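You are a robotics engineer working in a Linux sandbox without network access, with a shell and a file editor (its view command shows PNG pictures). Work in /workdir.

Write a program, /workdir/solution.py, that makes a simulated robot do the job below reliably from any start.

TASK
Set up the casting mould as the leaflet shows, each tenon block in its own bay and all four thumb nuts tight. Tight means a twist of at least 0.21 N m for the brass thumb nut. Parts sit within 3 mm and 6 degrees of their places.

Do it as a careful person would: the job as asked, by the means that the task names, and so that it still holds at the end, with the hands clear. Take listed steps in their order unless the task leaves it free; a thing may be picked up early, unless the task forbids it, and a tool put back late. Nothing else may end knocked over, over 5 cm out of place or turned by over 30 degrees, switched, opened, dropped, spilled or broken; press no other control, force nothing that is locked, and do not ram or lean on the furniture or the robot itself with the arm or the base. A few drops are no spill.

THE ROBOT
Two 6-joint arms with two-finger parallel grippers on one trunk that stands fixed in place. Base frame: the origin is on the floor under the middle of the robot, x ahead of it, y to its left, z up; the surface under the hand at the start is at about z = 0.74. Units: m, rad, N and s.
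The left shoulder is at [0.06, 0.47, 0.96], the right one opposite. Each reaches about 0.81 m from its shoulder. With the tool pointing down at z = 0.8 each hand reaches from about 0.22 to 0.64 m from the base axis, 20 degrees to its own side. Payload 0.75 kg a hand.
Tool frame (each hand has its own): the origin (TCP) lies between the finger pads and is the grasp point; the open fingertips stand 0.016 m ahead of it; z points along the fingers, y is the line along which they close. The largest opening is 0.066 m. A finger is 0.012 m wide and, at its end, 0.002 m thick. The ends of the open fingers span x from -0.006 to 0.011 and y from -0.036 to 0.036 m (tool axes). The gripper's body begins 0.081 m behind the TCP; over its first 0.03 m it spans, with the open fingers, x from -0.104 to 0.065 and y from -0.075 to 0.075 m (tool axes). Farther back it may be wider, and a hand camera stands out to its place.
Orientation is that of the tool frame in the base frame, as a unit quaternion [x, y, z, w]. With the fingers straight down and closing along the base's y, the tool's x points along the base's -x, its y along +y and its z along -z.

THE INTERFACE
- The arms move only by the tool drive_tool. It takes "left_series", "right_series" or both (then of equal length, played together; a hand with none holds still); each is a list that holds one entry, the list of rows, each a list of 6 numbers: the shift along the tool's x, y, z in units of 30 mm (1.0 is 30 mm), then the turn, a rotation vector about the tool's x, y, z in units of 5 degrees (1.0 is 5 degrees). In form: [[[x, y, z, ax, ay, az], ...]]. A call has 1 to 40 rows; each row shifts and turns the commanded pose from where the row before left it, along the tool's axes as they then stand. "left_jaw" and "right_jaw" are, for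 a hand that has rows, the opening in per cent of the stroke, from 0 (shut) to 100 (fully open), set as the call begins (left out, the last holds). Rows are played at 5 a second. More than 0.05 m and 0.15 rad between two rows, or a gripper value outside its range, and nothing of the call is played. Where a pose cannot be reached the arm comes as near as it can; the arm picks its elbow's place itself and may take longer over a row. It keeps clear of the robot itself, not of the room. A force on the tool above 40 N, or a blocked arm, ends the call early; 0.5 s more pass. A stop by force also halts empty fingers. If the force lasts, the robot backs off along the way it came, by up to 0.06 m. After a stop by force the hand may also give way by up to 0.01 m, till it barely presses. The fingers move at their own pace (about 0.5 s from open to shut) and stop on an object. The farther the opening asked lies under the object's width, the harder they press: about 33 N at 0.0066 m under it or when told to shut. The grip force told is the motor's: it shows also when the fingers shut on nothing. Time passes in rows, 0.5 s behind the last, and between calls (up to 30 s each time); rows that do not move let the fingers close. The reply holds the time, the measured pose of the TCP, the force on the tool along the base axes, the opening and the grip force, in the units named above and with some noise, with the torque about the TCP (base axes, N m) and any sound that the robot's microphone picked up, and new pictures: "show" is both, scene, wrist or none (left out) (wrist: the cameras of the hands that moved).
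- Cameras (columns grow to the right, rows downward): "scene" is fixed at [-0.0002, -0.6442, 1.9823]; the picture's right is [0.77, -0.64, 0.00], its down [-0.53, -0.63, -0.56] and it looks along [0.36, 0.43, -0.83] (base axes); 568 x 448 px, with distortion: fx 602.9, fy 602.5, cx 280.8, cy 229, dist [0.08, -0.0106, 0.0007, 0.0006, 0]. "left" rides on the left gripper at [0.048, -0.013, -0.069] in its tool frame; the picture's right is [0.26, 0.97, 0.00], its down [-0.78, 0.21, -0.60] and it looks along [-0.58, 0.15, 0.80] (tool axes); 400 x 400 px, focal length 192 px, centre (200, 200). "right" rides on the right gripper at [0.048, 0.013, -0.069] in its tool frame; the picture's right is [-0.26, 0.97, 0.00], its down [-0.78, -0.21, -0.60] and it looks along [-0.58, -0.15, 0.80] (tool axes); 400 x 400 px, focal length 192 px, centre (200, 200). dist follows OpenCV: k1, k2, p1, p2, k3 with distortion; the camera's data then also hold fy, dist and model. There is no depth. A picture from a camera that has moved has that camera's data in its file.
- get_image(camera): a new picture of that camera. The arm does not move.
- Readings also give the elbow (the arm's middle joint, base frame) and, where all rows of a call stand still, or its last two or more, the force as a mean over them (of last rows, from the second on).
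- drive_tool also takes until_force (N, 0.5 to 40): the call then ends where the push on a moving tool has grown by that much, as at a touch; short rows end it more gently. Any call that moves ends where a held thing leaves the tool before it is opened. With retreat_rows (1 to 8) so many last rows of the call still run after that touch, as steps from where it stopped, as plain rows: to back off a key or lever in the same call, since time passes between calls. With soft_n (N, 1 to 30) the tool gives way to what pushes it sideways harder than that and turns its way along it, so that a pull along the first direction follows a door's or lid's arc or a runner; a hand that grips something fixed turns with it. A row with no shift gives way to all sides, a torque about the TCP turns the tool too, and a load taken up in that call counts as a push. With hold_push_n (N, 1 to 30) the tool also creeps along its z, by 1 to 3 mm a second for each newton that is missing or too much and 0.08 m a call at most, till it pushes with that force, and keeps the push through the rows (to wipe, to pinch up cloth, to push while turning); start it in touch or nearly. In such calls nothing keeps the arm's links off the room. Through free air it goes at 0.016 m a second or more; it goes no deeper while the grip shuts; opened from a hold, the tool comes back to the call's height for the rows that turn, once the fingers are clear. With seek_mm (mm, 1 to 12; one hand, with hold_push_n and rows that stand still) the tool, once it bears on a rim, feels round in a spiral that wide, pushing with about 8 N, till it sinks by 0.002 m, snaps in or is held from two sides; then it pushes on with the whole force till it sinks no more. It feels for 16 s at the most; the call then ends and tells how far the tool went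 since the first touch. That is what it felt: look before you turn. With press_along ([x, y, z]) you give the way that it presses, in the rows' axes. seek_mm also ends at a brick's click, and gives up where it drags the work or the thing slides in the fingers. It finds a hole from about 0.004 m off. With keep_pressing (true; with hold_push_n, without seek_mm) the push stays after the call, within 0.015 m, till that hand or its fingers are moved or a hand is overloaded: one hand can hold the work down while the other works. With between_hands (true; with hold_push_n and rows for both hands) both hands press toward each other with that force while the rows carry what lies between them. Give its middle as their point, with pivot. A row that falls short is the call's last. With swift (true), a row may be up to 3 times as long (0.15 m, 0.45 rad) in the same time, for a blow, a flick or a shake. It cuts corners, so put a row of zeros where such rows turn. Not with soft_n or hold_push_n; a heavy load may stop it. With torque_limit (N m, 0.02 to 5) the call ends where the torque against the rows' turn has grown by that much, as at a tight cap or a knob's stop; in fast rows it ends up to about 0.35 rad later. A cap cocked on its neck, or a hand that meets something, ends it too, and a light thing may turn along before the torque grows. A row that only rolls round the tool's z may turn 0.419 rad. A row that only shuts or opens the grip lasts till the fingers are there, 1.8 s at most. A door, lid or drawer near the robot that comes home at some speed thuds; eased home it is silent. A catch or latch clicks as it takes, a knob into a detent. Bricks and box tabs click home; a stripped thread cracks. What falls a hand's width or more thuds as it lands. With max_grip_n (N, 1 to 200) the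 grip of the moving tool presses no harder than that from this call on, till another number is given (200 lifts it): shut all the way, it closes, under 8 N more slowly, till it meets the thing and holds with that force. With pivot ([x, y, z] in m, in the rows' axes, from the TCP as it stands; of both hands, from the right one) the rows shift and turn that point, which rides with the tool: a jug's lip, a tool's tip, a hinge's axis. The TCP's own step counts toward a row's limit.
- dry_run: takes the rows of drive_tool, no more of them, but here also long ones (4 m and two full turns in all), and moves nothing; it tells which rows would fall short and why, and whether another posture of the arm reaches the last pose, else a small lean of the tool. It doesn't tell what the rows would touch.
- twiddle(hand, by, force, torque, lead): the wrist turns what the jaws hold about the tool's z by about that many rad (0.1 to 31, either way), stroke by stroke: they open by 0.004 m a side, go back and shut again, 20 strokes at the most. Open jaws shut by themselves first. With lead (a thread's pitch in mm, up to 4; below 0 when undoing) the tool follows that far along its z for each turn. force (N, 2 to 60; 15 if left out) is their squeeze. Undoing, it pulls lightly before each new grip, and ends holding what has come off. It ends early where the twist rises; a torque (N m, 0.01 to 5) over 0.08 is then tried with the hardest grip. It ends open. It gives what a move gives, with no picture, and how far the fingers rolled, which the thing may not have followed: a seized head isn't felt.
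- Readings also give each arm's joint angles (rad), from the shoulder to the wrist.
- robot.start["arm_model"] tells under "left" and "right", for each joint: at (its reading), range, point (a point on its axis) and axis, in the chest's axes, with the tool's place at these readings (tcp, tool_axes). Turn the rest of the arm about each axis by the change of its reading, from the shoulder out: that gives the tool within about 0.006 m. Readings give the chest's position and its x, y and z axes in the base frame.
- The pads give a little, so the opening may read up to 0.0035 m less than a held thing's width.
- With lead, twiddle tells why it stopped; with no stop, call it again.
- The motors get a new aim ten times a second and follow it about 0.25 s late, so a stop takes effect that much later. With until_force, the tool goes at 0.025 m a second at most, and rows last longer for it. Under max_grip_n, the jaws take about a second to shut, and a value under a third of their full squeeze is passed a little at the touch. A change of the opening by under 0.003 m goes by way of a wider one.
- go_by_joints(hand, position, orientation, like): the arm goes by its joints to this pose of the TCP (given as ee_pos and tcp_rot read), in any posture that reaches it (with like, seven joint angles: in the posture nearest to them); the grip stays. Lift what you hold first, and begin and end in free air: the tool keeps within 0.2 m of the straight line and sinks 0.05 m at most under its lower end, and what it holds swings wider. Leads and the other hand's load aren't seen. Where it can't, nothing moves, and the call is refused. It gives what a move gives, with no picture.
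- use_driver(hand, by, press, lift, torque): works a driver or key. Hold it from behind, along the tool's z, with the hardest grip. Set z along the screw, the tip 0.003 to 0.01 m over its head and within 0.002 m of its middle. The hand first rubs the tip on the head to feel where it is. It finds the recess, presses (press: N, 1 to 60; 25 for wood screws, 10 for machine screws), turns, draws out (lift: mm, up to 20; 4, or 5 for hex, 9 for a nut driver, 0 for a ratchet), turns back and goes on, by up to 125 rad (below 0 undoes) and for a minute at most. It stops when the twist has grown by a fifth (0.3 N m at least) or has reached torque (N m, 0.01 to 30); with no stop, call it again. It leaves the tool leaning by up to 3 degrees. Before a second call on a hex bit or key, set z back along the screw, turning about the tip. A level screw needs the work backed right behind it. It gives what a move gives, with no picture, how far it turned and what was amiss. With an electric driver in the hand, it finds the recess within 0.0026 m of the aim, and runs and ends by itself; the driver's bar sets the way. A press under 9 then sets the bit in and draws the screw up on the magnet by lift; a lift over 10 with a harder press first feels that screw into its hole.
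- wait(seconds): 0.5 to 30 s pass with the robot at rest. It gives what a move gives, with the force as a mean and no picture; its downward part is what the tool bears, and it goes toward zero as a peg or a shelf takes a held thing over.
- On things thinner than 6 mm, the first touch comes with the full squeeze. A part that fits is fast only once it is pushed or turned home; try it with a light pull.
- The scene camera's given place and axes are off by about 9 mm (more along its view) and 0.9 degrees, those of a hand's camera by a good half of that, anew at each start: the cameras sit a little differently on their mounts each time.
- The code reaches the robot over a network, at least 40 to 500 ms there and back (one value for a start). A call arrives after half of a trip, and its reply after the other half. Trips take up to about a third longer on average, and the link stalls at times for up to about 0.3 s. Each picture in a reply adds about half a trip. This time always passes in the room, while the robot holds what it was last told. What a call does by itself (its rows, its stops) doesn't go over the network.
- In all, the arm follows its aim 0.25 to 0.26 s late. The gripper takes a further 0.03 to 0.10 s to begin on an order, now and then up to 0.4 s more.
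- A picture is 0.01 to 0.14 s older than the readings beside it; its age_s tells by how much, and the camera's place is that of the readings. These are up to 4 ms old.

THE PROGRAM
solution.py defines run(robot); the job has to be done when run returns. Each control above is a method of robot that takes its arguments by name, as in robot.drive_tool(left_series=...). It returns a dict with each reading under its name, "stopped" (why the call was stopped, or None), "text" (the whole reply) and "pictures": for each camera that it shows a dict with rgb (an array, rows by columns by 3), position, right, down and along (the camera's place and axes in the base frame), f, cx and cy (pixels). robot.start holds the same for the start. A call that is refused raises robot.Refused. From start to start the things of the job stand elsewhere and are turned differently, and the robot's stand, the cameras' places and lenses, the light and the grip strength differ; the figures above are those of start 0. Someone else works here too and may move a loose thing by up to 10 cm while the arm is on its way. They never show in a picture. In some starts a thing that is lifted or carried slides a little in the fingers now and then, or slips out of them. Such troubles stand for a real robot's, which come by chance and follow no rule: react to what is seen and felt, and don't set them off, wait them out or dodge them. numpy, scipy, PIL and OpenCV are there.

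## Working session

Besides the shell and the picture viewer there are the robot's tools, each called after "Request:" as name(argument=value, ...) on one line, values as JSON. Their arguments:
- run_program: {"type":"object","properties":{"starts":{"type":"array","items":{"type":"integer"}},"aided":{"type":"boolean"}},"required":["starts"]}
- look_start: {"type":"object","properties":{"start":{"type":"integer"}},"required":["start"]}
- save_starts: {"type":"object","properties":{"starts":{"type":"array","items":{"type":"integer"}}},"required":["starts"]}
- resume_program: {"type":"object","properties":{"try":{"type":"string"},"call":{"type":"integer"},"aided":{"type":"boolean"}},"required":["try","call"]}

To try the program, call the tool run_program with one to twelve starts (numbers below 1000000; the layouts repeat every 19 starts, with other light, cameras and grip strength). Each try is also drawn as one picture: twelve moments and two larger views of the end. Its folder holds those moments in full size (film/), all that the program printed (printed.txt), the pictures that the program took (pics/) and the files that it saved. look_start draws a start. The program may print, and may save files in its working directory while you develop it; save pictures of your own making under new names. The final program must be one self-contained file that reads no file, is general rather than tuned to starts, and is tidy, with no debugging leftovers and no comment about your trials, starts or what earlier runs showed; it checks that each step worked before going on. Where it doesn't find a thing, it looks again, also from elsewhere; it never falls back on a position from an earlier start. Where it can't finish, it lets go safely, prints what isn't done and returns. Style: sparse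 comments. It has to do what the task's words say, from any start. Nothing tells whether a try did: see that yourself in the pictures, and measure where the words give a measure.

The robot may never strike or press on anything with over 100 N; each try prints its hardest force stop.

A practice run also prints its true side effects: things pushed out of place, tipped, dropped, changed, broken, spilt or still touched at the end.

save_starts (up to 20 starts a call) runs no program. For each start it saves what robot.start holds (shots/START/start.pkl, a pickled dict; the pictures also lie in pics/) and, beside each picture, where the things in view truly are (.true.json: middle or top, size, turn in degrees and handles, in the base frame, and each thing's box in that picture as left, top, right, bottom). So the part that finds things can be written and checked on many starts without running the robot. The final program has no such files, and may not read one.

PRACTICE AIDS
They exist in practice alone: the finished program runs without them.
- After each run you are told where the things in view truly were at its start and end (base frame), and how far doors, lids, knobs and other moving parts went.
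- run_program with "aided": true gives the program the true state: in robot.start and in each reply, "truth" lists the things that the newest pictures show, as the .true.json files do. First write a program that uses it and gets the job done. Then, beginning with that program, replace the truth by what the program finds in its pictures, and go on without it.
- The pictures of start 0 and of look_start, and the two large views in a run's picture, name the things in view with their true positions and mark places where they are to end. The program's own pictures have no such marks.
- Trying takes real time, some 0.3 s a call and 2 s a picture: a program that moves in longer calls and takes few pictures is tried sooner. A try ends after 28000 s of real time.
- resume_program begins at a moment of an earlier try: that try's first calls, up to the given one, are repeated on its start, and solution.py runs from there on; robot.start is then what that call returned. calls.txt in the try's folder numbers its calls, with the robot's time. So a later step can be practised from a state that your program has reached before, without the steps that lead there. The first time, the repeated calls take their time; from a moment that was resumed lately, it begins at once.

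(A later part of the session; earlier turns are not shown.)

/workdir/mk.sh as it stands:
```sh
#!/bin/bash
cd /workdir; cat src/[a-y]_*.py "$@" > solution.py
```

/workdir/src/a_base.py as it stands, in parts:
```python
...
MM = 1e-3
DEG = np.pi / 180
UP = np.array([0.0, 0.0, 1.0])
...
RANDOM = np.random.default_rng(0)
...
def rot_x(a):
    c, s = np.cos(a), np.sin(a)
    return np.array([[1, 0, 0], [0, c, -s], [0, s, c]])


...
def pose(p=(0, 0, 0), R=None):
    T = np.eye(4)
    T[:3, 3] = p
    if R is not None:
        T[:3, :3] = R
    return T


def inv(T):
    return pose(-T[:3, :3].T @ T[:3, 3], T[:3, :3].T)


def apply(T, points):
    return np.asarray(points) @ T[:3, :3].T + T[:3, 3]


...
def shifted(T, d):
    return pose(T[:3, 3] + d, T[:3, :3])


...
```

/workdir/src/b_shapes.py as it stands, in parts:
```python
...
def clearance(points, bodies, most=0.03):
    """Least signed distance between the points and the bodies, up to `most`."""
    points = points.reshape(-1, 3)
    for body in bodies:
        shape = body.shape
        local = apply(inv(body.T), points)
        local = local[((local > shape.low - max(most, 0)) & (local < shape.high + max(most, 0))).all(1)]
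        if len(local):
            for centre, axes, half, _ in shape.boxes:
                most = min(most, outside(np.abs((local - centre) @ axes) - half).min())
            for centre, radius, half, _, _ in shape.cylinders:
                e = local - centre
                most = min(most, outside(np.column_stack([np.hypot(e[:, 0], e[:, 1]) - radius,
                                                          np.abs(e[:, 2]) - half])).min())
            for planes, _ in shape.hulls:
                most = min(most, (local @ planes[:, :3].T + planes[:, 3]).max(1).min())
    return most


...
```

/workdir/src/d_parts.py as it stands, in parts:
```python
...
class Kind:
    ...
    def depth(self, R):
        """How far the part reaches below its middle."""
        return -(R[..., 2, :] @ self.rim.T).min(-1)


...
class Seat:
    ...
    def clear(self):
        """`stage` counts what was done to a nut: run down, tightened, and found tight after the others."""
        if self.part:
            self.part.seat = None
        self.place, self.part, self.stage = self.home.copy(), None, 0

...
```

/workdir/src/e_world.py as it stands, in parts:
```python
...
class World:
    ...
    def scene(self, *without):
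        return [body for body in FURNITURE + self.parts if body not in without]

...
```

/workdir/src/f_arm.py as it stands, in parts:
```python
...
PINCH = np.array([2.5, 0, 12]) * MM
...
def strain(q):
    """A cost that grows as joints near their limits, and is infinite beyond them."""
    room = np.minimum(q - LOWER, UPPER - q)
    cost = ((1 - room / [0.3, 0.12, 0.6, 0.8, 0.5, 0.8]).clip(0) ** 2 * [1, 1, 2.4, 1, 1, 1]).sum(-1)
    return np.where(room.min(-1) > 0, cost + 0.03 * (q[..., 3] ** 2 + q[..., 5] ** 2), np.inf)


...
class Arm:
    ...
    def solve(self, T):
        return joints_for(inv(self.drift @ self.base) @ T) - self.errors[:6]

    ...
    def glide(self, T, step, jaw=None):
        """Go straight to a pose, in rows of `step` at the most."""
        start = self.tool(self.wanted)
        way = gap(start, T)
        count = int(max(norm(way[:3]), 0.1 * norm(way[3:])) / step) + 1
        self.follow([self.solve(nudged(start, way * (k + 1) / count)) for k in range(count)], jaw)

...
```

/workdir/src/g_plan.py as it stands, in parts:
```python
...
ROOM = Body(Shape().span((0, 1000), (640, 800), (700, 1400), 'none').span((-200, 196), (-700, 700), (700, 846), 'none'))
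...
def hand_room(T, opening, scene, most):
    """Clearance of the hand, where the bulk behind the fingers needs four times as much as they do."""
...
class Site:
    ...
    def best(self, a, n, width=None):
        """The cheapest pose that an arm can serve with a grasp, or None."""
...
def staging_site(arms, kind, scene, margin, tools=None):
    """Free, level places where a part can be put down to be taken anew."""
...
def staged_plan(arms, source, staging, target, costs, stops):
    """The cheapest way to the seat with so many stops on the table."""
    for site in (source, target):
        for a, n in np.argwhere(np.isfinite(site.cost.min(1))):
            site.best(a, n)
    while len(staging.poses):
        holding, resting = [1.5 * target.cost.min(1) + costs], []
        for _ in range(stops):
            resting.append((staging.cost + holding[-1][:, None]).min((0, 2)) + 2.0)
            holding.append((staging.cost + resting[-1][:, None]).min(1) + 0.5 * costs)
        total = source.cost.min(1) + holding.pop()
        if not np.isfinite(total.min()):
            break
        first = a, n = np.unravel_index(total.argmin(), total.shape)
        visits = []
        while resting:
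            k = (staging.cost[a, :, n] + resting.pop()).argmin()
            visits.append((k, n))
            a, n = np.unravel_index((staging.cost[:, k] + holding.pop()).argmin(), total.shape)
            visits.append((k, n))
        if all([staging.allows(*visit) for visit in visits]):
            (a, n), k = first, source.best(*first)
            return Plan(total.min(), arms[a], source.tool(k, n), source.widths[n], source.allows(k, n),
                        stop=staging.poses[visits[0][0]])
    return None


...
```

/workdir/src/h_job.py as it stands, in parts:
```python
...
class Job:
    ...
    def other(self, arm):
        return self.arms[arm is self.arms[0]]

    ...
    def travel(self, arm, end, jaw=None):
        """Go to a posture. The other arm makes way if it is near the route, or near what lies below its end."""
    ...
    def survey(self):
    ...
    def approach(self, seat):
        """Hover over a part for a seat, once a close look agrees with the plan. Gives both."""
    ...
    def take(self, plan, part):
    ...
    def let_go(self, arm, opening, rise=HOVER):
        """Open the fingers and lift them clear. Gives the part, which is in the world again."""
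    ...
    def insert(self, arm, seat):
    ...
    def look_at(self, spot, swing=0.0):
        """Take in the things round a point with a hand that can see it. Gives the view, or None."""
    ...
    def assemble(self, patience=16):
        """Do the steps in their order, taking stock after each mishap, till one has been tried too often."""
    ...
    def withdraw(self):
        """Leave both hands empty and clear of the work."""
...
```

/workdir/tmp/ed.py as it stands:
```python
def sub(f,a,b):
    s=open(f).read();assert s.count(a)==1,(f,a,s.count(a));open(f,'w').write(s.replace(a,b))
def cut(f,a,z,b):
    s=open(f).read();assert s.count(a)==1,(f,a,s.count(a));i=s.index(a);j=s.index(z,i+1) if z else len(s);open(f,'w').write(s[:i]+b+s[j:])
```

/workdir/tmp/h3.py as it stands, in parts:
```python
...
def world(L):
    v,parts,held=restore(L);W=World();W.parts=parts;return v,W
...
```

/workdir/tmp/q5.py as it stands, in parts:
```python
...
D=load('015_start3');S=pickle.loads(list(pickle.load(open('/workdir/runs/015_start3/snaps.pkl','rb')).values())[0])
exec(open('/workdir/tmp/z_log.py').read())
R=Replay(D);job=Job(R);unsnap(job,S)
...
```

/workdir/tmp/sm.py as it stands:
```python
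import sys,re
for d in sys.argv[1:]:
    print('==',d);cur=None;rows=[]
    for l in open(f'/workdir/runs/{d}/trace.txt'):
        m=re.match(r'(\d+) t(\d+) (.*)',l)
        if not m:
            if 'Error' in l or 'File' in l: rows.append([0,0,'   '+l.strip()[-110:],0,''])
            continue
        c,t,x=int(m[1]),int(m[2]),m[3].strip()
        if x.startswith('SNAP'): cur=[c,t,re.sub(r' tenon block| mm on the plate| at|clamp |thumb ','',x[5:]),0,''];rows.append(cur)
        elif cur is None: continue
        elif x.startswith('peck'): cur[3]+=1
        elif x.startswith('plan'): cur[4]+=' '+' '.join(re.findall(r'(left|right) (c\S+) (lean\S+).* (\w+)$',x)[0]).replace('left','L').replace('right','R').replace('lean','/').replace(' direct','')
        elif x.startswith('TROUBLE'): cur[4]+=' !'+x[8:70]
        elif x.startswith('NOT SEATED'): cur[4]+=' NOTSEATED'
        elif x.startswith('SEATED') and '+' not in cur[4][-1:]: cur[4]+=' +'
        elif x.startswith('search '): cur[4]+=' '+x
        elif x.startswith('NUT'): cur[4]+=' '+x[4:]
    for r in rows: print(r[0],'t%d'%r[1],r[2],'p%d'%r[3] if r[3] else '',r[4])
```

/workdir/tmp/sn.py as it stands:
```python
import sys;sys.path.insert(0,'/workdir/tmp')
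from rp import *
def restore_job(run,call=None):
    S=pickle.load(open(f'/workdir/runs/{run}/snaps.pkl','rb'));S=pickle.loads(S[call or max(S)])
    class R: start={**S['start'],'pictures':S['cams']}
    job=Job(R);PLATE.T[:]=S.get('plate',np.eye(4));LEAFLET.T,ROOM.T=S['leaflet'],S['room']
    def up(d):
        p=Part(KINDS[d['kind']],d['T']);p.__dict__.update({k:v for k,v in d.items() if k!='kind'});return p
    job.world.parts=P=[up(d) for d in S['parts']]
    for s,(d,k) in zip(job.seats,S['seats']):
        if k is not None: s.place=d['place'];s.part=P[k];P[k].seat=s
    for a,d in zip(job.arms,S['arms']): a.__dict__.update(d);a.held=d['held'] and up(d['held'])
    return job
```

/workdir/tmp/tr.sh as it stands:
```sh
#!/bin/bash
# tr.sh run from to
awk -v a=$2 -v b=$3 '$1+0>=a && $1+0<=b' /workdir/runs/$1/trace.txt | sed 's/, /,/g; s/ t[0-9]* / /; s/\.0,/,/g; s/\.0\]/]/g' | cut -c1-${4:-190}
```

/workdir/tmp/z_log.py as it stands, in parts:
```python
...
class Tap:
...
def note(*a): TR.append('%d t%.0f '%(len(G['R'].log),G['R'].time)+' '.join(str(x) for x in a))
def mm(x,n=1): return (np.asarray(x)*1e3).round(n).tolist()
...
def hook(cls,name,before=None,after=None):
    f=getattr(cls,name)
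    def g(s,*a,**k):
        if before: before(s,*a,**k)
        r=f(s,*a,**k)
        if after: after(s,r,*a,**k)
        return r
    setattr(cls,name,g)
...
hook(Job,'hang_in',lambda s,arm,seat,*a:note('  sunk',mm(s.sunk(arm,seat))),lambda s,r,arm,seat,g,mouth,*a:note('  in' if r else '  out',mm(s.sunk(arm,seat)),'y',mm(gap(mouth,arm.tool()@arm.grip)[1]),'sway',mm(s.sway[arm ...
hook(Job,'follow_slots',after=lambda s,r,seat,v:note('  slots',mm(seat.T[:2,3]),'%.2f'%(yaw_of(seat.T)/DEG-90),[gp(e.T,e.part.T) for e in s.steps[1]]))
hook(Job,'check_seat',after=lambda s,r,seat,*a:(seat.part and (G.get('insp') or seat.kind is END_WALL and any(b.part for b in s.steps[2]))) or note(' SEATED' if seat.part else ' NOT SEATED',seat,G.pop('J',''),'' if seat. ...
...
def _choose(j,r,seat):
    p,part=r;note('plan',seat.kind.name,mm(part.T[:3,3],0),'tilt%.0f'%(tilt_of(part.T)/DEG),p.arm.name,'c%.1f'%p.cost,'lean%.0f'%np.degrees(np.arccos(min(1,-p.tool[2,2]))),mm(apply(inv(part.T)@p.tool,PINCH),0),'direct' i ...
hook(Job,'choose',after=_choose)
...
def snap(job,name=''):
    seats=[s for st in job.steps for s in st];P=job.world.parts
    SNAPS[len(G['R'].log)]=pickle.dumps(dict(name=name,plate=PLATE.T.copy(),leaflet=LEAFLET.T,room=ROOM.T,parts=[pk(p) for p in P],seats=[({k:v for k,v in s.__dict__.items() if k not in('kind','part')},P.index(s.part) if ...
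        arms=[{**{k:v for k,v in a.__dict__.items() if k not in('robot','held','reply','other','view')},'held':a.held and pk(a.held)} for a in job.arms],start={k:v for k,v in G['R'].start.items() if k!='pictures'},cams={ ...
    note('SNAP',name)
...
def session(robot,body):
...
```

```bash
cd /workdir/tmp; export OPENBLAS_NUM_THREADS=1; python3 - <<'E'
from ed import *
B,G='/workdir/src/b_shapes.py','/workdir/src/g_plan.py'
sub(B,"""    points = points.reshape(-1, 3)
    for body in bodies:
        shape = body.shape
        local = apply(inv(body.T), points)
""","""    points = points.reshape(-1, 3)
    if not len(points) or not bodies:
        return most
    low, high, T = points.min(0), points.max(0), np.array([body.T for body in bodies])
    middles = np.einsum('ni,nij->nj', (low + high) / 2 - T[:, :3, 3], T[:, :3, :3])
    reaches = (high - low) / 2 @ np.abs(T[:, :3, :3]) + max(most, 0)
    near = (middles + reaches > [body.shape.low for body in bodies]) & (middles - reaches < [body.shape.high for body in bodies])
    for body in itertools.compress(bodies, near.all(1)):
        shape = body.shape
        local = (points - body.T[:3, 3]) @ body.T[:3, :3]
""")
sub(G,"""        for a, n in np.argwhere(np.isfinite(site.cost.min(1))):
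            site.best(a, n)
""","""        if all([site.best(a, n) is None for a, n in np.argwhere(np.isfinite(site.cost.min(1)))]):
            return None
""")
E
python3 -m cProfile -s cumtime h6.py 2>&1 | grep -v "numpy\|{" | head -16 | cut -c1-150
```

```text
bay wall [-61.1  312.85  15.1 ] left c16.6 lean2 [ 0.62  3.42 -0.  ] op 51.07547347874071 10s | [-191.62  -22.02   90.64] [ 0.78 -0.45  0.42] [12.  0.
         5051750 function calls (5036475 primitive calls) in 11.724 seconds

   Ordered by: cumulative time

   ncalls  tottime  percall  cumtime  percall filename:lineno(function)
        1    0.001    0.001   11.725   11.725 h6.py:1(<module>)
        1    0.001    0.001    9.879    9.879 g_plan.py:326(plan_for)
        1    0.000    0.000    8.628    8.628 g_plan.py:287(awkward_plan)
        2    0.002    0.001    8.627    4.313 e_world.py:52(climb)
       16    0.009    0.001    8.623    0.539 g_plan.py:317(<lambda>)
     4970    0.140    0.000    8.614    0.002 g_plan.py:302(merit)
     8830    0.364    0.000    6.934    0.001 g_plan.py:139(hand_room)
    27943    2.473    0.000    6.556    0.000 b_shapes.py:126(clearance)
    97369    0.247    0.000    2.374    0.000 b_shapes.py:121(outside)
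     6400    0.093    0.000    1.650    0.000 f_arm.py:123(solve)
```

```bash
cd /workdir; cat > tmp/t_ho.py <<'E'
G['cap']=1300
def lay_flat(job,seat):
    plan,part=job.approach(seat);job.take(plan,part);arm=plan.arm;kind=part.kind
    site=staging_site([arm],kind,job.world.scene(),0.6*MM);best=(9e9,None)
    for T in site.poses:
        for s in (-45,45):
            U=T@pose(R=rot_x(s*DEG));U[2,3]+=kind.depth(U[:3,:3])-kind.depth(T[:3,:3])+0.004
            q=arm.solve(U@inv(arm.grip));c=strain(q)+RANDOM.random()
            if c<best[0] and hand_room(U@inv(arm.grip),50,job.world.scene()+[ROOM],0.003)>0.002: best=(c,U)
    U=best[1];job.travel(arm,arm.solve(shifted(U@inv(arm.grip),0.03*UP)));arm.glide(U@inv(arm.grip),5*MM)
    job.let_go(arm,66);note('laid',mm(U[:3,3]));job.mishap=U[:3,3];job.look_at(U[:3,3])
def body(job):
    job.survey()
    lay_flat(job,job.steps[1][0]);lay_flat(job,job.steps[2][0])
    job.to_do=lambda:[(job.fill,s) for s in job.steps[1]+job.steps[2] if not s.part]
    job.assemble(6)
    note('AGAIN');job.steps[1][0].clear();job.steps[2][2:]=[]
    job.assemble(12)
    snap(job,'end');job.withdraw()
def run(robot): session(robot,body)
E
python3 - <<'E'
import sys;sys.path.insert(0,'/workdir/tmp')
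from ed import *
sub('/workdir/tmp/z_log.py',"hook(Job,'follow_slots'","hook(Job,'hand_over',lambda s,g,seat:note('HAND OVER',g.name),lambda s,r,g,seat:note(' handed',r,mm(apply(inv(s.other(g).grip),PINCH)),'w%.1f'%s.other(g).opening))\nhook(Job,'follow_slots'")
sub('/workdir/tmp/z_log.py',"r;note('plan',seat.kind.name,","r;note('plan',part.kind.name,")
sub('/workdir/tmp/sm.py',"        elif x.startswith('search ')","        elif x.startswith('HAND') or x.startswith('AGAIN'): cur[4]+=' '+x\n        elif x.startswith('search ')")
E
./mk.sh tmp/z_log.py tmp/t_ho.py; python3 -c "import solution"
```

```text
(no output)
```

Request:
run_program(starts=[0,1,4,5,6,17])

```text
start 0: the program ran to its end; ended at 106 s after 52 calls; force stops 0; side effects: mould wall is still touched; picture: runs/028_start0/film.png
truly, at the start (base frame, m): red tenon block middle [0.364, -0.402, 0.756], turned -94.0 degrees; green tenon block middle [0.306, -0.285, 0.756], turned -5.0 degrees; blue tenon block middle [0.551, -0.379, 0.762], turned -38.0 degrees; yellow end wall middle [0.691, 0.346, 0.763], turned -97.0 degrees; yellow end wall middle [0.628, 0.277, 0.775], turned -90.0 degrees; white bay wall middle [0.397, 0.277, 0.773], turned -90.0 degrees; white bay wall middle [0.442, 0.277, 0.773], turned -90.0 degrees; white bay wall middle [0.487, 0.277, 0.773], turned -90.0 degrees; white bay wall middle [0.532, 0.277, 0.773], turned -90.0 degrees; aluminium clamp bar middle [0.51, -0.127, 0.768], turned -90.0 degrees; aluminium clamp bar middle [0.51, -0.183, 0.768], turned -90.0 degrees; thick red washer middle [0.54, -0.438, 0.744], turned -108.0 degrees; thick red washer middle [0.581, -0.305, 0.756], turned -110.0 degrees; thick red washer middle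 [0.729, -0.251, 0.744], turned -62.0 degrees; thick red washer middle [0.754, -0.343, 0.744], turned -60.0 degrees; brass thumb nut middle [0.686, -0.32, 0.748], turned -171.0 degrees
truly, at the end (base frame, m): red tenon block middle [0.364, -0.402, 0.756], turned -94.0 degrees; green tenon block middle [0.306, -0.285, 0.756], turned -5.0 degrees; blue tenon block middle [0.551, -0.379, 0.762], turned -38.0 degrees; yellow end wall middle [0.691, 0.346, 0.763], turned -97.0 degrees; yellow end wall middle [0.272, -0.095, 0.748], turned -58.0 degrees; white bay wall middle [0.394, 0.276, 0.815], turned -91.0 degrees; white bay wall middle [0.442, 0.277, 0.773], turned -90.0 degrees; white bay wall middle [0.487, 0.277, 0.773], turned -90.0 degrees; white bay wall middle [0.532, 0.277, 0.773], turned -90.0 degrees; aluminium clamp bar middle [0.51, -0.127, 0.768], turned -90.0 degrees; aluminium clamp bar middle [0.51, -0.183, 0.768], turned -90.0 degrees; thick red washer middle [0.54, -0.438, 0.744], turned -108.0 degrees; thick red washer middle [0.581, -0.305, 0.756], turned -110.0 degrees; thick red washer middle [0.729, -0.251, 0.744], turned -62.0 degrees; thick red washer middle [0.754, -0.343, 0.744], turned -60.0 degrees; brass thumb nut middle [0.686, -0.32, 0.748], turned -171.0 degrees
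EXC ValueError('matmul: Input operand 0 does not have enough dimensions (has 0, gufunc core with signature (n?,k),(k,m?)->(n?,m?) requires 1)')
seated 0 stages [0, 0, 0, 0] troubles 0 cpu 23

start 1: the program ran to its end; ended at 71 s after 38 calls; force stops 0; side effects: mould end is still touched; picture: runs/028_start1/film.png
truly, at the start (base frame, m): red tenon block middle [0.307, -0.15, 0.756], turned -5.0 degrees; green tenon block middle [0.391, -0.24, 0.768], turned 58.0 degrees; blue tenon block middle [0.521, -0.268, 0.768], turned -22.0 degrees; yellow end wall middle [0.581, 0.277, 0.775], turned -90.0 degrees; yellow end wall middle [0.628, 0.277, 0.775], turned -90.0 degrees; white bay wall middle [0.397, 0.277, 0.773], turned -90.0 degrees; white bay wall middle [0.442, 0.277, 0.773], turned -90.0 degrees; white bay wall middle [0.487, 0.277, 0.773], turned -90.0 degrees; white bay wall middle [0.532, 0.277, 0.773], turned -90.0 degrees; aluminium clamp bar middle [0.51, -0.127, 0.768], turned -90.0 degrees; aluminium clamp bar middle [0.51, -0.183, 0.768], turned -90.0 degrees; thick red washer middle [0.409, -0.327, 0.756], turned -58.0 degrees; thick red washer middle [0.497, -0.409, 0.744], turned 18.0 degrees; thick red washer middle [0.466, -0.333, 0.756], turned 65.0 degrees; thick red washer middle [0.425, -0.438, 0.744], turned -112.0 degrees; brass thumb nut middle [0.343, -0.377, 0.748], turned -104.0 degrees
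truly, at the end (base frame, m): red tenon block middle [0.307, -0.15, 0.756], turned -5.0 degrees; green tenon block middle [0.391, -0.24, 0.768], turned 58.0 degrees; blue tenon block middle [0.521, -0.268, 0.768], turned -22.0 degrees; yellow end wall middle [0.581, 0.277, 0.819], turned -90.0 degrees; yellow end wall middle [0.628, 0.277, 0.775], turned -90.0 degrees; white bay wall middle [0.397, 0.277, 0.773], turned -90.0 degrees; white bay wall middle [0.442, 0.277, 0.773], turned -90.0 degrees; white bay wall middle [0.487, 0.277, 0.773], turned -90.0 degrees; white bay wall middle [0.532, 0.277, 0.773], turned -90.0 degrees; aluminium clamp bar middle [0.51, -0.127, 0.768], turned -90.0 degrees; aluminium clamp bar middle [0.51, -0.183, 0.768], turned -90.0 degrees; thick red washer middle [0.409, -0.327, 0.756], turned -58.0 degrees; thick red washer middle [0.497, -0.409, 0.744], turned 18.0 degrees; thick red washer middle [0.466, -0.333, 0.756], turned 65.0 degrees; thick red washer middle [0.425, -0.438, 0.744], turned -112.0 degrees; brass thumb nut middle [0.343, -0.377, 0.748], turned -104.0 degrees
EXC ValueError('matmul: Input operand 0 does not have enough dimensions (has 0, gufunc core with signature (n?,k),(k,m?)->(n?,m?) requires 1)')
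seated 0 stages [0, 0, 0, 0] troubles 0 cpu 16

start 4: the program ran to its end; ended at 112 s after 53 calls; force stops 0; side effects: mould wall is still touched; picture: runs/028_start4/film.png
truly, at the start (base frame, m): red tenon block middle [0.35, -0.262, 0.756], turned 158.0 degrees; green tenon block middle [0.425, -0.238, 0.768], turned -82.0 degrees; blue tenon block middle [0.561, -0.252, 0.768], turned -113.0 degrees; yellow end wall middle [0.631, 0.277, 0.775], turned -90.0 degrees; yellow end wall middle [0.678, 0.277, 0.775], turned -90.0 degrees; white bay wall middle [0.447, 0.277, 0.773], turned -90.0 degrees; white bay wall middle [0.492, 0.277, 0.773], turned -90.0 degrees; white bay wall middle [0.537, 0.277, 0.773], turned -90.0 degrees; white bay wall middle [0.582, 0.277, 0.773], turned -90.0 degrees; aluminium clamp bar middle [0.56, -0.127, 0.768], turned -90.0 degrees; aluminium clamp bar middle [0.665, -0.415, 0.746], turned -85.0 degrees; thick red washer middle [0.411, -0.355, 0.75], turned -130.0 degrees; thick red washer middle [0.326, -0.162, 0.744], turned 98.0 degrees; thick red washer middle [0.534, -0.173, 0.756], turned -130.0 degrees; thick red washer middle [0.337, 0.018, 0.744], turned 109.0 degrees; brass thumb nut middle [0.734, -0.262, 0.748], turned -41.0 degrees
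truly, at the end (base frame, m): red tenon block middle [0.35, -0.262, 0.756], turned 158.0 degrees; green tenon block middle [0.425, -0.238, 0.768], turned -82.0 degrees; blue tenon block middle [0.561, -0.252, 0.768], turned -113.0 degrees; yellow end wall middle [0.322, 0.218, 0.748], turned 65.0 degrees; yellow end wall middle [0.678, 0.277, 0.775], turned -90.0 degrees; white bay wall middle [0.444, 0.278, 0.815], turned -90.0 degrees; white bay wall middle [0.492, 0.277, 0.773], turned -90.0 degrees; white bay wall middle [0.537, 0.277, 0.773], turned -90.0 degrees; white bay wall middle [0.582, 0.277, 0.773], turned -90.0 degrees; aluminium clamp bar middle [0.56, -0.127, 0.768], turned -90.0 degrees; aluminium clamp bar middle [0.665, -0.415, 0.746], turned -85.0 degrees; thick red washer middle [0.411, -0.355, 0.75], turned -129.0 degrees; thick red washer middle [0.326, -0.162, 0.744], turned 98.0 degrees; thick red washer middle [0.534, -0.173, 0.756], turned -130.0 degrees; thick red washer middle [0.337, 0.018, 0.744], turned 109.0 degrees; brass thumb nut middle [0.734, -0.262, 0.748], turned -41.0 degrees
EXC ValueError('matmul: Input operand 0 does not have enough dimensions (has 0, gufunc core with signature (n?,k),(k,m?)->(n?,m?) requires 1)')
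seated 0 stages [0, 0, 0, 0] troubles 0 cpu 27

start 5: the program ran to its end; ended at 118 s after 51 calls; force stops 0; side effects: mould wall is still touched; picture: runs/028_start5/film.png
truly, at the start (base frame, m): red tenon block middle [0.424, -0.304, 0.756], turned 106.0 degrees; green tenon block middle [0.602, -0.299, 0.756], turned -129.0 degrees; blue tenon block middle [0.569, -0.199, 0.768], turned -168.0 degrees; yellow end wall middle [0.673, 0.186, 0.763], turned -93.0 degrees; yellow end wall middle [0.702, 0.443, 0.763], turned 69.0 degrees; white bay wall middle [0.397, 0.377, 0.773], turned -90.0 degrees; white bay wall middle [0.442, 0.377, 0.773], turned -90.0 degrees; white bay wall middle [0.487, 0.377, 0.773], turned -90.0 degrees; white bay wall middle [0.532, 0.377, 0.773], turned -90.0 degrees; aluminium clamp bar middle [0.268, -0.085, 0.746], turned 164.0 degrees; aluminium clamp bar middle [0.51, -0.083, 0.768], turned -90.0 degrees; thick red washer middle [0.498, -0.126, 0.756], turned -110.0 degrees; thick red washer middle [0.632, -0.234, 0.756], turned 160.0 degrees; thick red washer middle [0.724, -0.197, 0.744], turned -12.0 degrees; thick red washer middle [0.542, -0.269, 0.744], turned -44.0 degrees; brass thumb nut middle [0.32, -0.263, 0.748], turned -111.0 degrees
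truly, at the end (base frame, m): red tenon block middle [0.424, -0.304, 0.756], turned 106.0 degrees; green tenon block middle [0.602, -0.299, 0.756], turned -129.0 degrees; yellow end wall middle [0.673, 0.186, 0.763], turned -93.0 degrees; yellow end wall middle [0.267, 0.413, 0.748], turned -87.0 degrees; white bay wall middle [0.394, 0.376, 0.818], turned -90.0 degrees; white bay wall middle [0.442, 0.377, 0.773], turned -90.0 degrees; white bay wall middle [0.487, 0.377, 0.773], turned -90.0 degrees; white bay wall middle [0.532, 0.377, 0.773], turned -90.0 degrees; aluminium clamp bar middle [0.268, -0.085, 0.746], turned 164.0 degrees; aluminium clamp bar middle [0.51, -0.083, 0.768], turned -90.0 degrees; thick red washer middle [0.498, -0.126, 0.756], turned -110.0 degrees; thick red washer middle [0.542, -0.269, 0.744], turned -44.0 degrees; brass thumb nut middle [0.32, -0.263, 0.748], turned -111.0 degrees; brass thumb nut middle [0.423, -0.146, 0.76], turned -6.0 degrees; brass thumb nut middle [0.339, 0.312, 0.748], turned -14.0 degrees; brass thumb nut middle [0.348, 0.058, 0.748], turned -87.0 degrees
EXC ValueError('matmul: Input operand 0 does not have enough dimensions (has 0, gufunc core with signature (n?,k),(k,m?)->(n?,m?) requires 1)')
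seated 0 stages [0, 0, 0, 0] troubles 0 cpu 27

start 6: the program ran to its end; ended at 96 s after 54 calls; force stops 0; side effects: mould wall is still touched; picture: runs/028_start6/film.png
truly, at the start (base frame, m): red tenon block middle [0.333, -0.305, 0.756], turned 84.0 degrees; green tenon block middle [0.519, -0.177, 0.768], turned -40.0 degrees; blue tenon block middle [0.718, -0.184, 0.756], turned -59.0 degrees; yellow end wall middle [0.581, 0.327, 0.775], turned -90.0 degrees; yellow end wall middle [0.628, 0.327, 0.775], turned -90.0 degrees; white bay wall middle [0.397, 0.327, 0.773], turned -90.0 degrees; white bay wall middle [0.442, 0.327, 0.773], turned -90.0 degrees; white bay wall middle [0.487, 0.327, 0.773], turned -90.0 degrees; white bay wall middle [0.532, 0.327, 0.773], turned -90.0 degrees; aluminium clamp bar middle [0.51, -0.077, 0.768], turned -90.0 degrees; aluminium clamp bar middle [0.641, -0.398, 0.746], turned 96.0 degrees; thick red washer middle [0.376, -0.36, 0.744], turned 57.0 degrees; thick red washer middle [0.592, -0.14, 0.756], turned -159.0 degrees; thick red washer middle [0.229, -0.018, 0.744], turned -112.0 degrees; thick red washer middle [0.335, -0.225, 0.744], turned 11.0 degrees; brass thumb nut middle [0.445, -0.291, 0.76], turned 128.0 degrees
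truly, at the end (base frame, m): red tenon block middle [0.333, -0.305, 0.756], turned 84.0 degrees; green tenon block middle [0.519, -0.177, 0.768], turned -40.0 degrees; blue tenon block middle [0.718, -0.184, 0.756], turned -59.0 degrees; yellow end wall middle [0.261, 0.271, 0.748], turned -89.0 degrees; yellow end wall middle [0.628, 0.327, 0.775], turned -90.0 degrees; white bay wall middle [0.397, 0.327, 0.773], turned -90.0 degrees; white bay wall middle [0.441, 0.326, 0.816], turned -90.0 degrees; white bay wall middle [0.487, 0.327, 0.773], turned -90.0 degrees; white bay wall middle [0.532, 0.327, 0.773], turned -90.0 degrees; aluminium clamp bar middle [0.51, -0.077, 0.768], turned -90.0 degrees; aluminium clamp bar middle [0.641, -0.398, 0.746], turned 96.0 degrees; thick red washer middle [0.376, -0.36, 0.744], turned 57.0 degrees; thick red washer middle [0.592, -0.14, 0.756], turned -159.0 degrees; thick red washer middle [0.229, -0.018, 0.744], turned -112.0 degrees; thick red washer middle [0.335, -0.225, 0.744], turned 11.0 degrees; brass thumb nut middle [0.445, -0.291, 0.76], turned 128.0 degrees
EXC ValueError('matmul: Input operand 0 does not have enough dimensions (has 0, gufunc core with signature (n?,k),(k,m?)->(n?,m?) requires 1)')
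seated 0 stages [0, 0, 0, 0] troubles 0 cpu 14

start 17: the program ran to its end; ended at 130 s after 54 calls; force stops 0; side effects: mould wall is still touched; picture: runs/028_start17/film.png
truly, at the start (base frame, m): red tenon block middle [0.371, -0.052, 0.756], turned 75.0 degrees; green tenon block middle [0.479, -0.282, 0.768], turned -176.0 degrees; blue tenon block middle [0.74, -0.277, 0.756], turned 164.0 degrees; yellow end wall middle [0.631, 0.277, 0.775], turned -90.0 degrees; yellow end wall middle [0.739, 0.328, 0.763], turned 98.0 degrees; white bay wall middle [0.447, 0.277, 0.773], turned -90.0 degrees; white bay wall middle [0.492, 0.277, 0.773], turned -90.0 degrees; white bay wall middle [0.537, 0.277, 0.773], turned -90.0 degrees; white bay wall middle [0.582, 0.277, 0.773], turned -90.0 degrees; aluminium clamp bar middle [0.56, -0.127, 0.768], turned -90.0 degrees; aluminium clamp bar middle [0.56, -0.183, 0.768], turned -90.0 degrees; thick red washer middle [0.545, -0.403, 0.744], turned -176.0 degrees; thick red washer middle [0.641, -0.351, 0.756], turned 87.0 degrees; thick red washer middle [0.552, -0.225, 0.756], turned -149.0 degrees; thick red washer middle [0.483, -0.373, 0.744], turned -87.0 degrees; brass thumb nut middle [0.374, -0.269, 0.748], turned 93.0 degrees
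truly, at the end (base frame, m): red tenon block middle [0.371, -0.052, 0.756], turned 75.0 degrees; green tenon block middle [0.479, -0.282, 0.768], turned -176.0 degrees; blue tenon block middle [0.74, -0.277, 0.756], turned 164.0 degrees; yellow end wall middle [0.327, 0.146, 0.748], turned 122.0 degrees; yellow end wall middle [0.739, 0.328, 0.763], turned 98.0 degrees; white bay wall middle [0.445, 0.277, 0.816], turned -90.0 degrees; white bay wall middle [0.492, 0.277, 0.773], turned -90.0 degrees; white bay wall middle [0.537, 0.277, 0.773], turned -90.0 degrees; white bay wall middle [0.582, 0.277, 0.773], turned -90.0 degrees; aluminium clamp bar middle [0.56, -0.127, 0.768], turned -90.0 degrees; aluminium clamp bar middle [0.56, -0.183, 0.768], turned -90.0 degrees; thick red washer middle [0.545, -0.403, 0.744], turned -176.0 degrees; thick red washer middle [0.641, -0.351, 0.756], turned 87.0 degrees; thick red washer middle [0.552, -0.225, 0.756], turned -149.0 degrees; thick red washer middle [0.483, -0.373, 0.744], turned -87.0 degrees; brass thumb nut middle [0.374, -0.269, 0.748], turned 93.0 degrees
EXC ValueError('matmul: Input operand 0 does not have enough dimensions (has 0, gufunc core with signature (n?,k),(k,m?)->(n?,m?) requires 1)')
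seated 0 stages [0, 0, 0, 0] troubles 0 cpu 31
```

```bash
cd /workdir; python3 - <<'E'
import sys;sys.path.insert(0,'/workdir/tmp')
from ed import *
sub('/workdir/tmp/t_ho.py',"for s in (-45,45):","for s,h in itertools.product((-35,35),(0.004,0.015,0.03)):")
sub('/workdir/tmp/t_ho.py',"kind.depth(T[:3,:3])+0.004","kind.depth(T[:3,:3])+h")
sub('/workdir/tmp/t_ho.py',"c=strain(q)+RANDOM.random()","c=strain(q)+RANDOM.random()+100*h")
E
./mk.sh tmp/z_log.py tmp/t_ho.py
```

```text
(no output)
```

Request:
run_program(starts=[0,4,5,17])

```text
start 0: the program ran to its end; ended at 1301 s after 610 calls; force stops 0; side effects: none; picture: runs/029_start0/film.png
truly, at the start (base frame, m): red tenon block middle [0.364, -0.402, 0.756], turned -94.0 degrees; green tenon block middle [0.306, -0.285, 0.756], turned -5.0 degrees; blue tenon block middle [0.551, -0.379, 0.762], turned -38.0 degrees; yellow end wall middle [0.691, 0.346, 0.763], turned -97.0 degrees; yellow end wall middle [0.628, 0.277, 0.775], turned -90.0 degrees; white bay wall middle [0.397, 0.277, 0.773], turned -90.0 degrees; white bay wall middle [0.442, 0.277, 0.773], turned -90.0 degrees; white bay wall middle [0.487, 0.277, 0.773], turned -90.0 degrees; white bay wall middle [0.532, 0.277, 0.773], turned -90.0 degrees; aluminium clamp bar middle [0.51, -0.127, 0.768], turned -90.0 degrees; aluminium clamp bar middle [0.51, -0.183, 0.768], turned -90.0 degrees; thick red washer middle [0.54, -0.438, 0.744], turned -108.0 degrees; thick red washer middle [0.581, -0.305, 0.756], turned -110.0 degrees; thick red washer middle [0.729, -0.251, 0.744], turned -62.0 degrees; thick red washer middle [0.754, -0.343, 0.744], turned -60.0 degrees; brass thumb nut middle [0.686, -0.32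, 0.748], turned -171.0 degrees
truly, at the end (base frame, m): red tenon block middle [0.364, -0.402, 0.756], turned -94.0 degrees; green tenon block middle [0.306, -0.285, 0.756], turned -5.0 degrees; blue tenon block middle [0.551, -0.379, 0.762], turned -38.0 degrees; yellow end wall middle [0.471, 0.113, 0.792], turned 7.0 degrees; yellow end wall middle [0.49, -0.052, 0.792], turned 7.0 degrees; white bay wall middle [0.412, 0.022, 0.795], turned -83.0 degrees; white bay wall middle [0.271, -0.093, 0.761], turned -90.0 degrees; white bay wall middle [0.286, 0.163, 0.761], turned 60.0 degrees; white bay wall middle [0.458, 0.027, 0.795], turned -83.0 degrees; aluminium clamp bar middle [0.51, -0.127, 0.768], turned -90.0 degrees; aluminium clamp bar middle [0.51, -0.183, 0.768], turned -90.0 degrees; thick red washer middle [0.54, -0.438, 0.744], turned -108.0 degrees; thick red washer middle [0.581, -0.305, 0.756], turned -109.0 degrees; thick red washer middle [0.729, -0.251, 0.744], turned -62.0 degrees; thick red washer middle [0.754, -0.343, 0.744], turned -60.0 degrees; brass thumb nut middle [0.686, -0.32, 0.748], turned -171.0 degrees
EXC TimeoutError('cap')
seated 0 stages [0, 0, 0, 0] troubles 3 cpu 291

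start 4: the program ran to its end; ended at 113 s after 53 calls; force stops 0; side effects: mould wall is still touched; picture: runs/029_start4/film.png
truly, at the start (base frame, m): red tenon block middle [0.35, -0.262, 0.756], turned 158.0 degrees; green tenon block middle [0.425, -0.238, 0.768], turned -82.0 degrees; blue tenon block middle [0.561, -0.252, 0.768], turned -113.0 degrees; yellow end wall middle [0.631, 0.277, 0.775], turned -90.0 degrees; yellow end wall middle [0.678, 0.277, 0.775], turned -90.0 degrees; white bay wall middle [0.447, 0.277, 0.773], turned -90.0 degrees; white bay wall middle [0.492, 0.277, 0.773], turned -90.0 degrees; white bay wall middle [0.537, 0.277, 0.773], turned -90.0 degrees; white bay wall middle [0.582, 0.277, 0.773], turned -90.0 degrees; aluminium clamp bar middle [0.56, -0.127, 0.768], turned -90.0 degrees; aluminium clamp bar middle [0.665, -0.415, 0.746], turned -85.0 degrees; thick red washer middle [0.411, -0.355, 0.75], turned -130.0 degrees; thick red washer middle [0.326, -0.162, 0.744], turned 98.0 degrees; thick red washer middle [0.534, -0.173, 0.756], turned -130.0 degrees; thick red washer middle [0.337, 0.018, 0.744], turned 109.0 degrees; brass thumb nut middle [0.734, -0.262, 0.748], turned -41.0 degrees
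truly, at the end (base frame, m): red tenon block middle [0.35, -0.262, 0.756], turned 158.0 degrees; green tenon block middle [0.425, -0.238, 0.768], turned -82.0 degrees; blue tenon block middle [0.561, -0.252, 0.768], turned -113.0 degrees; yellow end wall middle [0.324, 0.219, 0.748], turned 58.0 degrees; yellow end wall middle [0.678, 0.277, 0.775], turned -90.0 degrees; white bay wall middle [0.445, 0.278, 0.815], turned -90.0 degrees; white bay wall middle [0.492, 0.277, 0.773], turned -90.0 degrees; white bay wall middle [0.537, 0.277, 0.773], turned -90.0 degrees; white bay wall middle [0.582, 0.277, 0.773], turned -90.0 degrees; aluminium clamp bar middle [0.56, -0.127, 0.768], turned -90.0 degrees; aluminium clamp bar middle [0.665, -0.415, 0.746], turned -85.0 degrees; thick red washer middle [0.411, -0.355, 0.75], turned -130.0 degrees; thick red washer middle [0.326, -0.162, 0.744], turned 98.0 degrees; thick red washer middle [0.534, -0.173, 0.756], turned -130.0 degrees; thick red washer middle [0.337, 0.018, 0.744], turned 109.0 degrees; brass thumb nut middle [0.734, -0.262, 0.748], turned -41.0 degrees
EXC ValueError('matmul: Input operand 0 does not have enough dimensions (has 0, gufunc core with signature (n?,k),(k,m?)->(n?,m?) requires 1)')
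seated 0 stages [0, 0, 0, 0] troubles 0 cpu 30

start 5: the program ran to its end; ended at 317 s after 112 calls; force stops 0; side effects: none; picture: runs/029_start5/film.png
truly, at the start (base frame, m): red tenon block middle [0.424, -0.304, 0.756], turned 106.0 degrees; green tenon block middle [0.602, -0.299, 0.756], turned -129.0 degrees; blue tenon block middle [0.569, -0.199, 0.768], turned -168.0 degrees; yellow end wall middle [0.673, 0.186, 0.763], turned -93.0 degrees; yellow end wall middle [0.702, 0.443, 0.763], turned 69.0 degrees; white bay wall middle [0.397, 0.377, 0.773], turned -90.0 degrees; white bay wall middle [0.442, 0.377, 0.773], turned -90.0 degrees; white bay wall middle [0.487, 0.377, 0.773], turned -90.0 degrees; white bay wall middle [0.532, 0.377, 0.773], turned -90.0 degrees; aluminium clamp bar middle [0.268, -0.085, 0.746], turned 164.0 degrees; aluminium clamp bar middle [0.51, -0.083, 0.768], turned -90.0 degrees; thick red washer middle [0.498, -0.126, 0.756], turned -110.0 degrees; thick red washer middle [0.632, -0.234, 0.756], turned 160.0 degrees; thick red washer middle [0.724, -0.197, 0.744], turned -12.0 degrees; thick red washer middle [0.542, -0.269, 0.744], turned -44.0 degrees; brass thumb nut middle [0.32, -0.263, 0.748], turned -111.0 degrees
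truly, at the end (base frame, m): red tenon block middle [0.424, -0.304, 0.756], turned 106.0 degrees; green tenon block middle [0.602, -0.299, 0.756], turned -129.0 degrees; blue tenon block middle [0.569, -0.199, 0.768], turned -168.0 degrees; yellow end wall middle [0.673, 0.186, 0.763], turned -93.0 degrees; yellow end wall middle [0.314, -0.114, 0.748], turned -102.0 degrees; white bay wall middle [0.274, 0.244, 0.745], turned 119.0 degrees; white bay wall middle [0.442, 0.377, 0.773], turned -90.0 degrees; white bay wall middle [0.487, 0.377, 0.773], turned -90.0 degrees; white bay wall middle [0.532, 0.377, 0.773], turned -90.0 degrees; aluminium clamp bar middle [0.268, -0.085, 0.746], turned 164.0 degrees; aluminium clamp bar middle [0.51, -0.083, 0.768], turned -90.0 degrees; thick red washer middle [0.498, -0.126, 0.756], turned -110.0 degrees; brass thumb nut middle [0.32, -0.263, 0.748], turned -111.0 degrees; brass thumb nut middle [0.423, -0.146, 0.76], turned -6.0 degrees; brass thumb nut middle [0.339, 0.312, 0.748], turned -14.0 degrees; brass thumb nut middle [0.348, 0.058, 0.748], turned -87.0 degrees
seated 0 stages [0, 0, 0, 0] troubles 9 cpu 187

start 17: the program ran to its end; ended at 88 s after 40 calls; force stops 0; side effects: none; picture: runs/029_start17/film.png
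truly, at the start (base frame, m): red tenon block middle [0.371, -0.052, 0.756], turned 75.0 degrees; green tenon block middle [0.479, -0.282, 0.768], turned -176.0 degrees; blue tenon block middle [0.74, -0.277, 0.756], turned 164.0 degrees; yellow end wall middle [0.631, 0.277, 0.775], turned -90.0 degrees; yellow end wall middle [0.739, 0.328, 0.763], turned 98.0 degrees; white bay wall middle [0.447, 0.277, 0.773], turned -90.0 degrees; white bay wall middle [0.492, 0.277, 0.773], turned -90.0 degrees; white bay wall middle [0.537, 0.277, 0.773], turned -90.0 degrees; white bay wall middle [0.582, 0.277, 0.773], turned -90.0 degrees; aluminium clamp bar middle [0.56, -0.127, 0.768], turned -90.0 degrees; aluminium clamp bar middle [0.56, -0.183, 0.768], turned -90.0 degrees; thick red washer middle [0.545, -0.403, 0.744], turned -176.0 degrees; thick red washer middle [0.641, -0.351, 0.756], turned 87.0 degrees; thick red washer middle [0.552, -0.225, 0.756], turned -149.0 degrees; thick red washer middle [0.483, -0.373, 0.744], turned -87.0 degrees; brass thumb nut middle [0.374, -0.269, 0.748], turned 93.0 degrees
truly, at the end (base frame, m): red tenon block middle [0.371, -0.052, 0.756], turned 75.0 degrees; green tenon block middle [0.479, -0.282, 0.768], turned -176.0 degrees; blue tenon block middle [0.74, -0.277, 0.756], turned 164.0 degrees; yellow end wall middle [0.615, 0.282, 0.77], turned -88.0 degrees; yellow end wall middle [0.739, 0.328, 0.763], turned 98.0 degrees; white bay wall middle [0.447, 0.277, 0.773], turned -90.0 degrees; white bay wall middle [0.492, 0.277, 0.773], turned -90.0 degrees; white bay wall middle [0.537, 0.277, 0.773], turned -90.0 degrees; white bay wall middle [0.582, 0.277, 0.773], turned -90.0 degrees; aluminium clamp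 bar middle [0.56, -0.127, 0.768], turned -90.0 degrees; aluminium clamp bar middle [0.56, -0.183, 0.768], turned -90.0 degrees; thick red washer middle [0.545, -0.403, 0.744], turned -176.0 degrees; thick red washer middle [0.641, -0.351, 0.756], turned 87.0 degrees; thick red washer middle [0.552, -0.225, 0.756], turned -149.0 degrees; thick red washer middle [0.483, -0.373, 0.744], turned -87.0 degrees; brass thumb nut middle [0.374, -0.269, 0.748], turned 93.0 degrees
EXC Trouble('the left arm stopped: stopped in row 1 (left hand): the held thing left the tool; the commanded pose is now the measured one')
seated 0 stages [0, 0, 0, 0] troubles 1 cpu 19
```

```bash
cd /workdir; python3 tmp/sm.py 029_start0 029_start5 | cut -c1-250; tmp/tr.sh 029_start5 50 112 170 | grep -v "land"; tmp/tr.sh 029_start17 25 45
```

```text
== 029_start0
60 t122 end wall (0, -83) p1  L c16.2 /4 stop HAND OVER left +
94 t192 end wall (0, 83)   L c17.1 /21 stop
110 t231 end wall (0, 83) p1  L c0.2 /10 +
135 t270 bay wall (69, 0) p1  L c2.0 /50 +
158 t308 bay wall (23, 0) p1  L c1.0 /30 +
182 t357 bay wall (-23, 0) p1  L c0.5 /20 +
204 t398 bay wall (-69, 0) p1  R c0.6 /39 R c17.0 /15 stop HAND OVER right + AGAIN
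242 t473 end wall (0, -83)   L c2.3 /50 !something is in the way of the left hand NOTSEATED search end wall search bay wall
305 t613 end wall (0, -83)   L c6.3 /36 stop L c1.8 /40 !something is in the way of the left hand search blue tenon block search bay wall search clamp bar search thumb nut
388 t787 end wall (0, -83)   L c2.9 /20
406 t822 end wall (0, -83)   L c16.2 /1 stop R c0.5 /23 L c1.2 /30 L c1.1 /30
429 t882 end wall (0, -83)   L c18.1 /49 stop R c0.4 /21 L c16.3 /18 stop L c16.3 /11 stop R c2.7 /10 stop !the end wall is not where it seemed to be search blue tenon block search end wall
495 t1045 end wall (0, -83)   R c0.3 /20 search end wall R c2.9 /10 stop L c16.3 /9 stop search end wall
0 t0    File "solution.py", line 2522, in g  
0 t0    File "solution.py", line 2403, in search  
0 t0    File "solution.py", line 2387, in look_at  
0 t0    File "solution.py", line 2522, in g  
0 t0    File "solution.py", line 1950, in look  
0 t0    File "solution.py", line 1451, in picture  
0 t0    File "solution.py", line 2506, in f  
0 t0    if s.time>G.get('cap',9e9): raise TimeoutError('cap')  
0 t0    TimeoutError: cap  
== 029_start5
60 t140 end wall (0, -83)   L c0.8 /39 L c16.3 /11 stop L c16.2 /10 stop HAND OVER left !no clear way for the right arm
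80 t210 end wall (0, -83)   L c16.2 /5 stop HAND OVER left
108 t284 end wall (0, -83)   R c4.5 /41 !no clear way for the right arm
111 t301 end wall (0, -83)   R c4.5 /41 !no clear way for the right arm AGAIN
112 t317 end wall (0, -83)   R c4.5 /41 !no clear way for the right arm
112 t317 end wall (0, -83)   R c4.5 /41 !no clear way for the right arm
112 t317 end wall (0, -83)   R c4.5 /41 !no clear way for the right arm
112 t317 end wall (0, -83)   R c4.5 /41 !no clear way for the right arm
112 t317 end wall (0, -83)   R c4.5 /41 !no clear way for the right arm
112 t317 end wall (0, -83)   R c4.5 /41 !no clear way for the right arm
112 t317 end  
53  look#4 cam [0.74] dr [0.5] pl [-0.2,0.1,-0.1] held[0.59,0.59,0.59][0.68,0.68,0.68] [-0.5,-0.6,1.1][-0.6,-0,-0.4] at [-100.6,254.5,64.1] w8.9
53  taken [-0.1,-0.6,1][-0.6,-0.1,-0.4]
58 laid [-225,120,23.1]
60  look#5 cam [0.48] dr [0.3] pl [0.6,-0.9,0.1]
60 SNAP end wall at (0,-83) mm on the plate
60 plan end wall [-225,288,13] tilt34 left c0.8 lean39 [-8,-0,8] direct
62  look#6 cam [0.48] dr [0.5] pl [0.6,-0.7,0.1]
62  confirm True fit0.42 [11.7,48.8,-17.2][1.7,55.6,-2.5]
62 plan end wall [-213,336,-4] tilt90 left c16.3 lean11 [-0,-1,0] stop
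64  look#7 cam [0.55] dr [0.3] pl [0.6,-0.7,0.1]
64  confirm True fit0.54 [-2.5,-49.5,0.2][0,-0.1,0.1]
64 plan end wall [-215,287,-4] tilt90 left c16.2 lean10 [0,1,0] stop
66  look#8 cam [0.63] dr [0.4] pl [0.6,-0.7,0.1]
66  confirm True fit0.57 [-0,0,0.2][-0,0.1,-0.1]
71  look#9 cam [0.61] dr [0.5] pl [0.6,-0.7,0.1] held[0.68,0.68,0.69][0.77,0.77,0.78] [1.4,-0.3,-0.2][-0.1,0.8,-0.3] at [-215.6,287.4,40.7] w45.8
71  taken [1.2,-0.3,-0][-0.3,0.7,-0.4]
71 HAND OVER left
72 TROUBLE no clear way for the right arm
72 recover
73  look#10 cam [0.47] dr [0.7] pl [0.6,-0.7,0.1] held[0.61,0.61,0.6][0.7,0.7,0.7] [-1.4,0.6,1.2][0.4,-0.4,0.2] at [-198.3,-123.2,145] w45.8
73 put down
75  look#11 cam [0.7] dr [0.4] pl [0.6,-0.7,0.1] held[0.48,0.48,0.48][0.55,0.55,0.55] [0.9,-0.5,-1.4][-0.3,1,-0.2] at [-225.2,289,68.9] w45.8
80 SNAP end wall at (0,-83) mm on the plate
80 plan end wall [-222,289,-4] tilt90 left c16.2 lean5 [1,-2,-0] stop
82  look#12 cam [0.5] dr [0.3] pl [1,-0.6,0.2]
82  confirm True fit0.59 [-1.8,6,0.3][0.1,-0,0.2]
89  look#13 cam [0.46] dr [0.5] pl [1.7,-1.6,0.2] held[0.61,0.61,0.62][0.7,0.7,0.7] [0.8,-0.2,0.1][-0,0.5,-0.4] at [-226.9,295.2,40.8] w46.0
89  taken [0.7,-0.2,0.1][-0.1,0.5,-0.4]
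89 HAND OVER left
93  look#14 cam [0.52,0.54] dr [2.5,0.4] pl [0.6,-0.9,-0.1] held[0.54,0.54,0.54][0.64,0.64,0.64] [-1.2,0.3,0.9][0.5,-0.5,-0.1] at [-203.4,-122.7,90.2] w46.0
100  look#16 cam [0,0.48] dr [1.8,0.2] pl [0.4,-1.1,0.3] held[0.51,0.51,0.51][0.57,0.57,0.57] [-1.2,0.4,-1][-0,-0.1,0.3] at [-199.9,-123.4,89.7] w15.3
100  handed False [5.8,0.4,-8] w15.3
100 put down
103  look#18 cam [0.6] dr [0.3] pl [0.4,-1.1,0.3] held[0.48,0.48,0.48][0.52,0.51,0.51] [-0.7,-0.2,0.5][-0.3,0.8,-0.2] at [-188.7,-290.7,92.6] w15.3
108 SNAP end wall at (0,-83) mm on the plate
108 plan end wall [-183,-289,71] tilt90 right c4.5 lean41 [-8,0,-15] direct
108 TROUBLE no clear way for the right arm
108 recover
111 SNAP end wall at (0,-83) mm on the plate
111 plan end wall [-183,-289,71] tilt90 right c4.5 lean41 [-8,0,-15] direct
112 TROUBLE no clear way for the right arm
112 AGAIN
112 SNAP end wall at (0,-83) mm on the plate
112 plan end wall [-183,-289,71] tilt90 right c4.5 lean41 [-8,0,-15] direct
112 TROUBLE no clear way for the right arm
112 recover
112 SNAP end wall at (0,-83) mm on the plate
112 plan end wall [-183,-289,71] tilt90 right c4.5 lean41 [-8,0,-15] direct
112 TROUBLE no clear way for the right arm
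112 recover
112 SNAP end wall at (0,-83) mm on the plate
112 plan end wall [-183,-289,71] tilt90 right c4.5 lean41 [-8,0,-15] direct
112 TROUBLE no clear way for the right arm
112 recover
112 SNAP end wall at (0,-83) mm on the plate
112 plan end wall [-183,-289,71] tilt90 right c4.5 lean41 [-8,0,-15] direct
112 TROUBLE no clear way for the right arm
112 recover
112 SNAP end wall at (0,-83) mm on the plate
112 plan end wall [-183,-289,71] tilt90 right c4.5 lean41 [-8,0,-15] direct
112 TROUBLE no clear way for the right arm
112 recover
112 SNAP end wall at (0,-83) mm on the plate
112 plan end wall [-183,-289,71] tilt90 right c4.5 lean41 [-8,0,-15] direct
112 TROUBLE no clear way for the right arm
112 recover
112 SNAP end
29 survey [6,6] [1,1,1,2,4,2,4,4]
29 plan end wall [86,255,23] tilt0 left c4.0 lean30 [8,-0,8] stop
31  look#0 cam [0.54] dr [0.2] pl [0,0,-0]
31  confirm True fit0.51 [-0.1,0.5,0][-0,-0,-0.1]
35  land [4.6,2.8,1.5,2]
39  look#1 cam [0.48] dr [0.2] pl [0,0,-0] held[0.15,0.15,0.14][0.12,0.12,0.11] [-0,-0.9,0.2][1,0,-0.4] at [90,254.4,69.2] w16.5
39  taken [1.2,-0.9,0.6][1,0.2,-0.4]
40 TROUBLE the left arm stopped in row 1 (left hand): the held thing left the tool; the com
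40 ^^^^^^^^^^^^^^^^^^^^^^^^^
```

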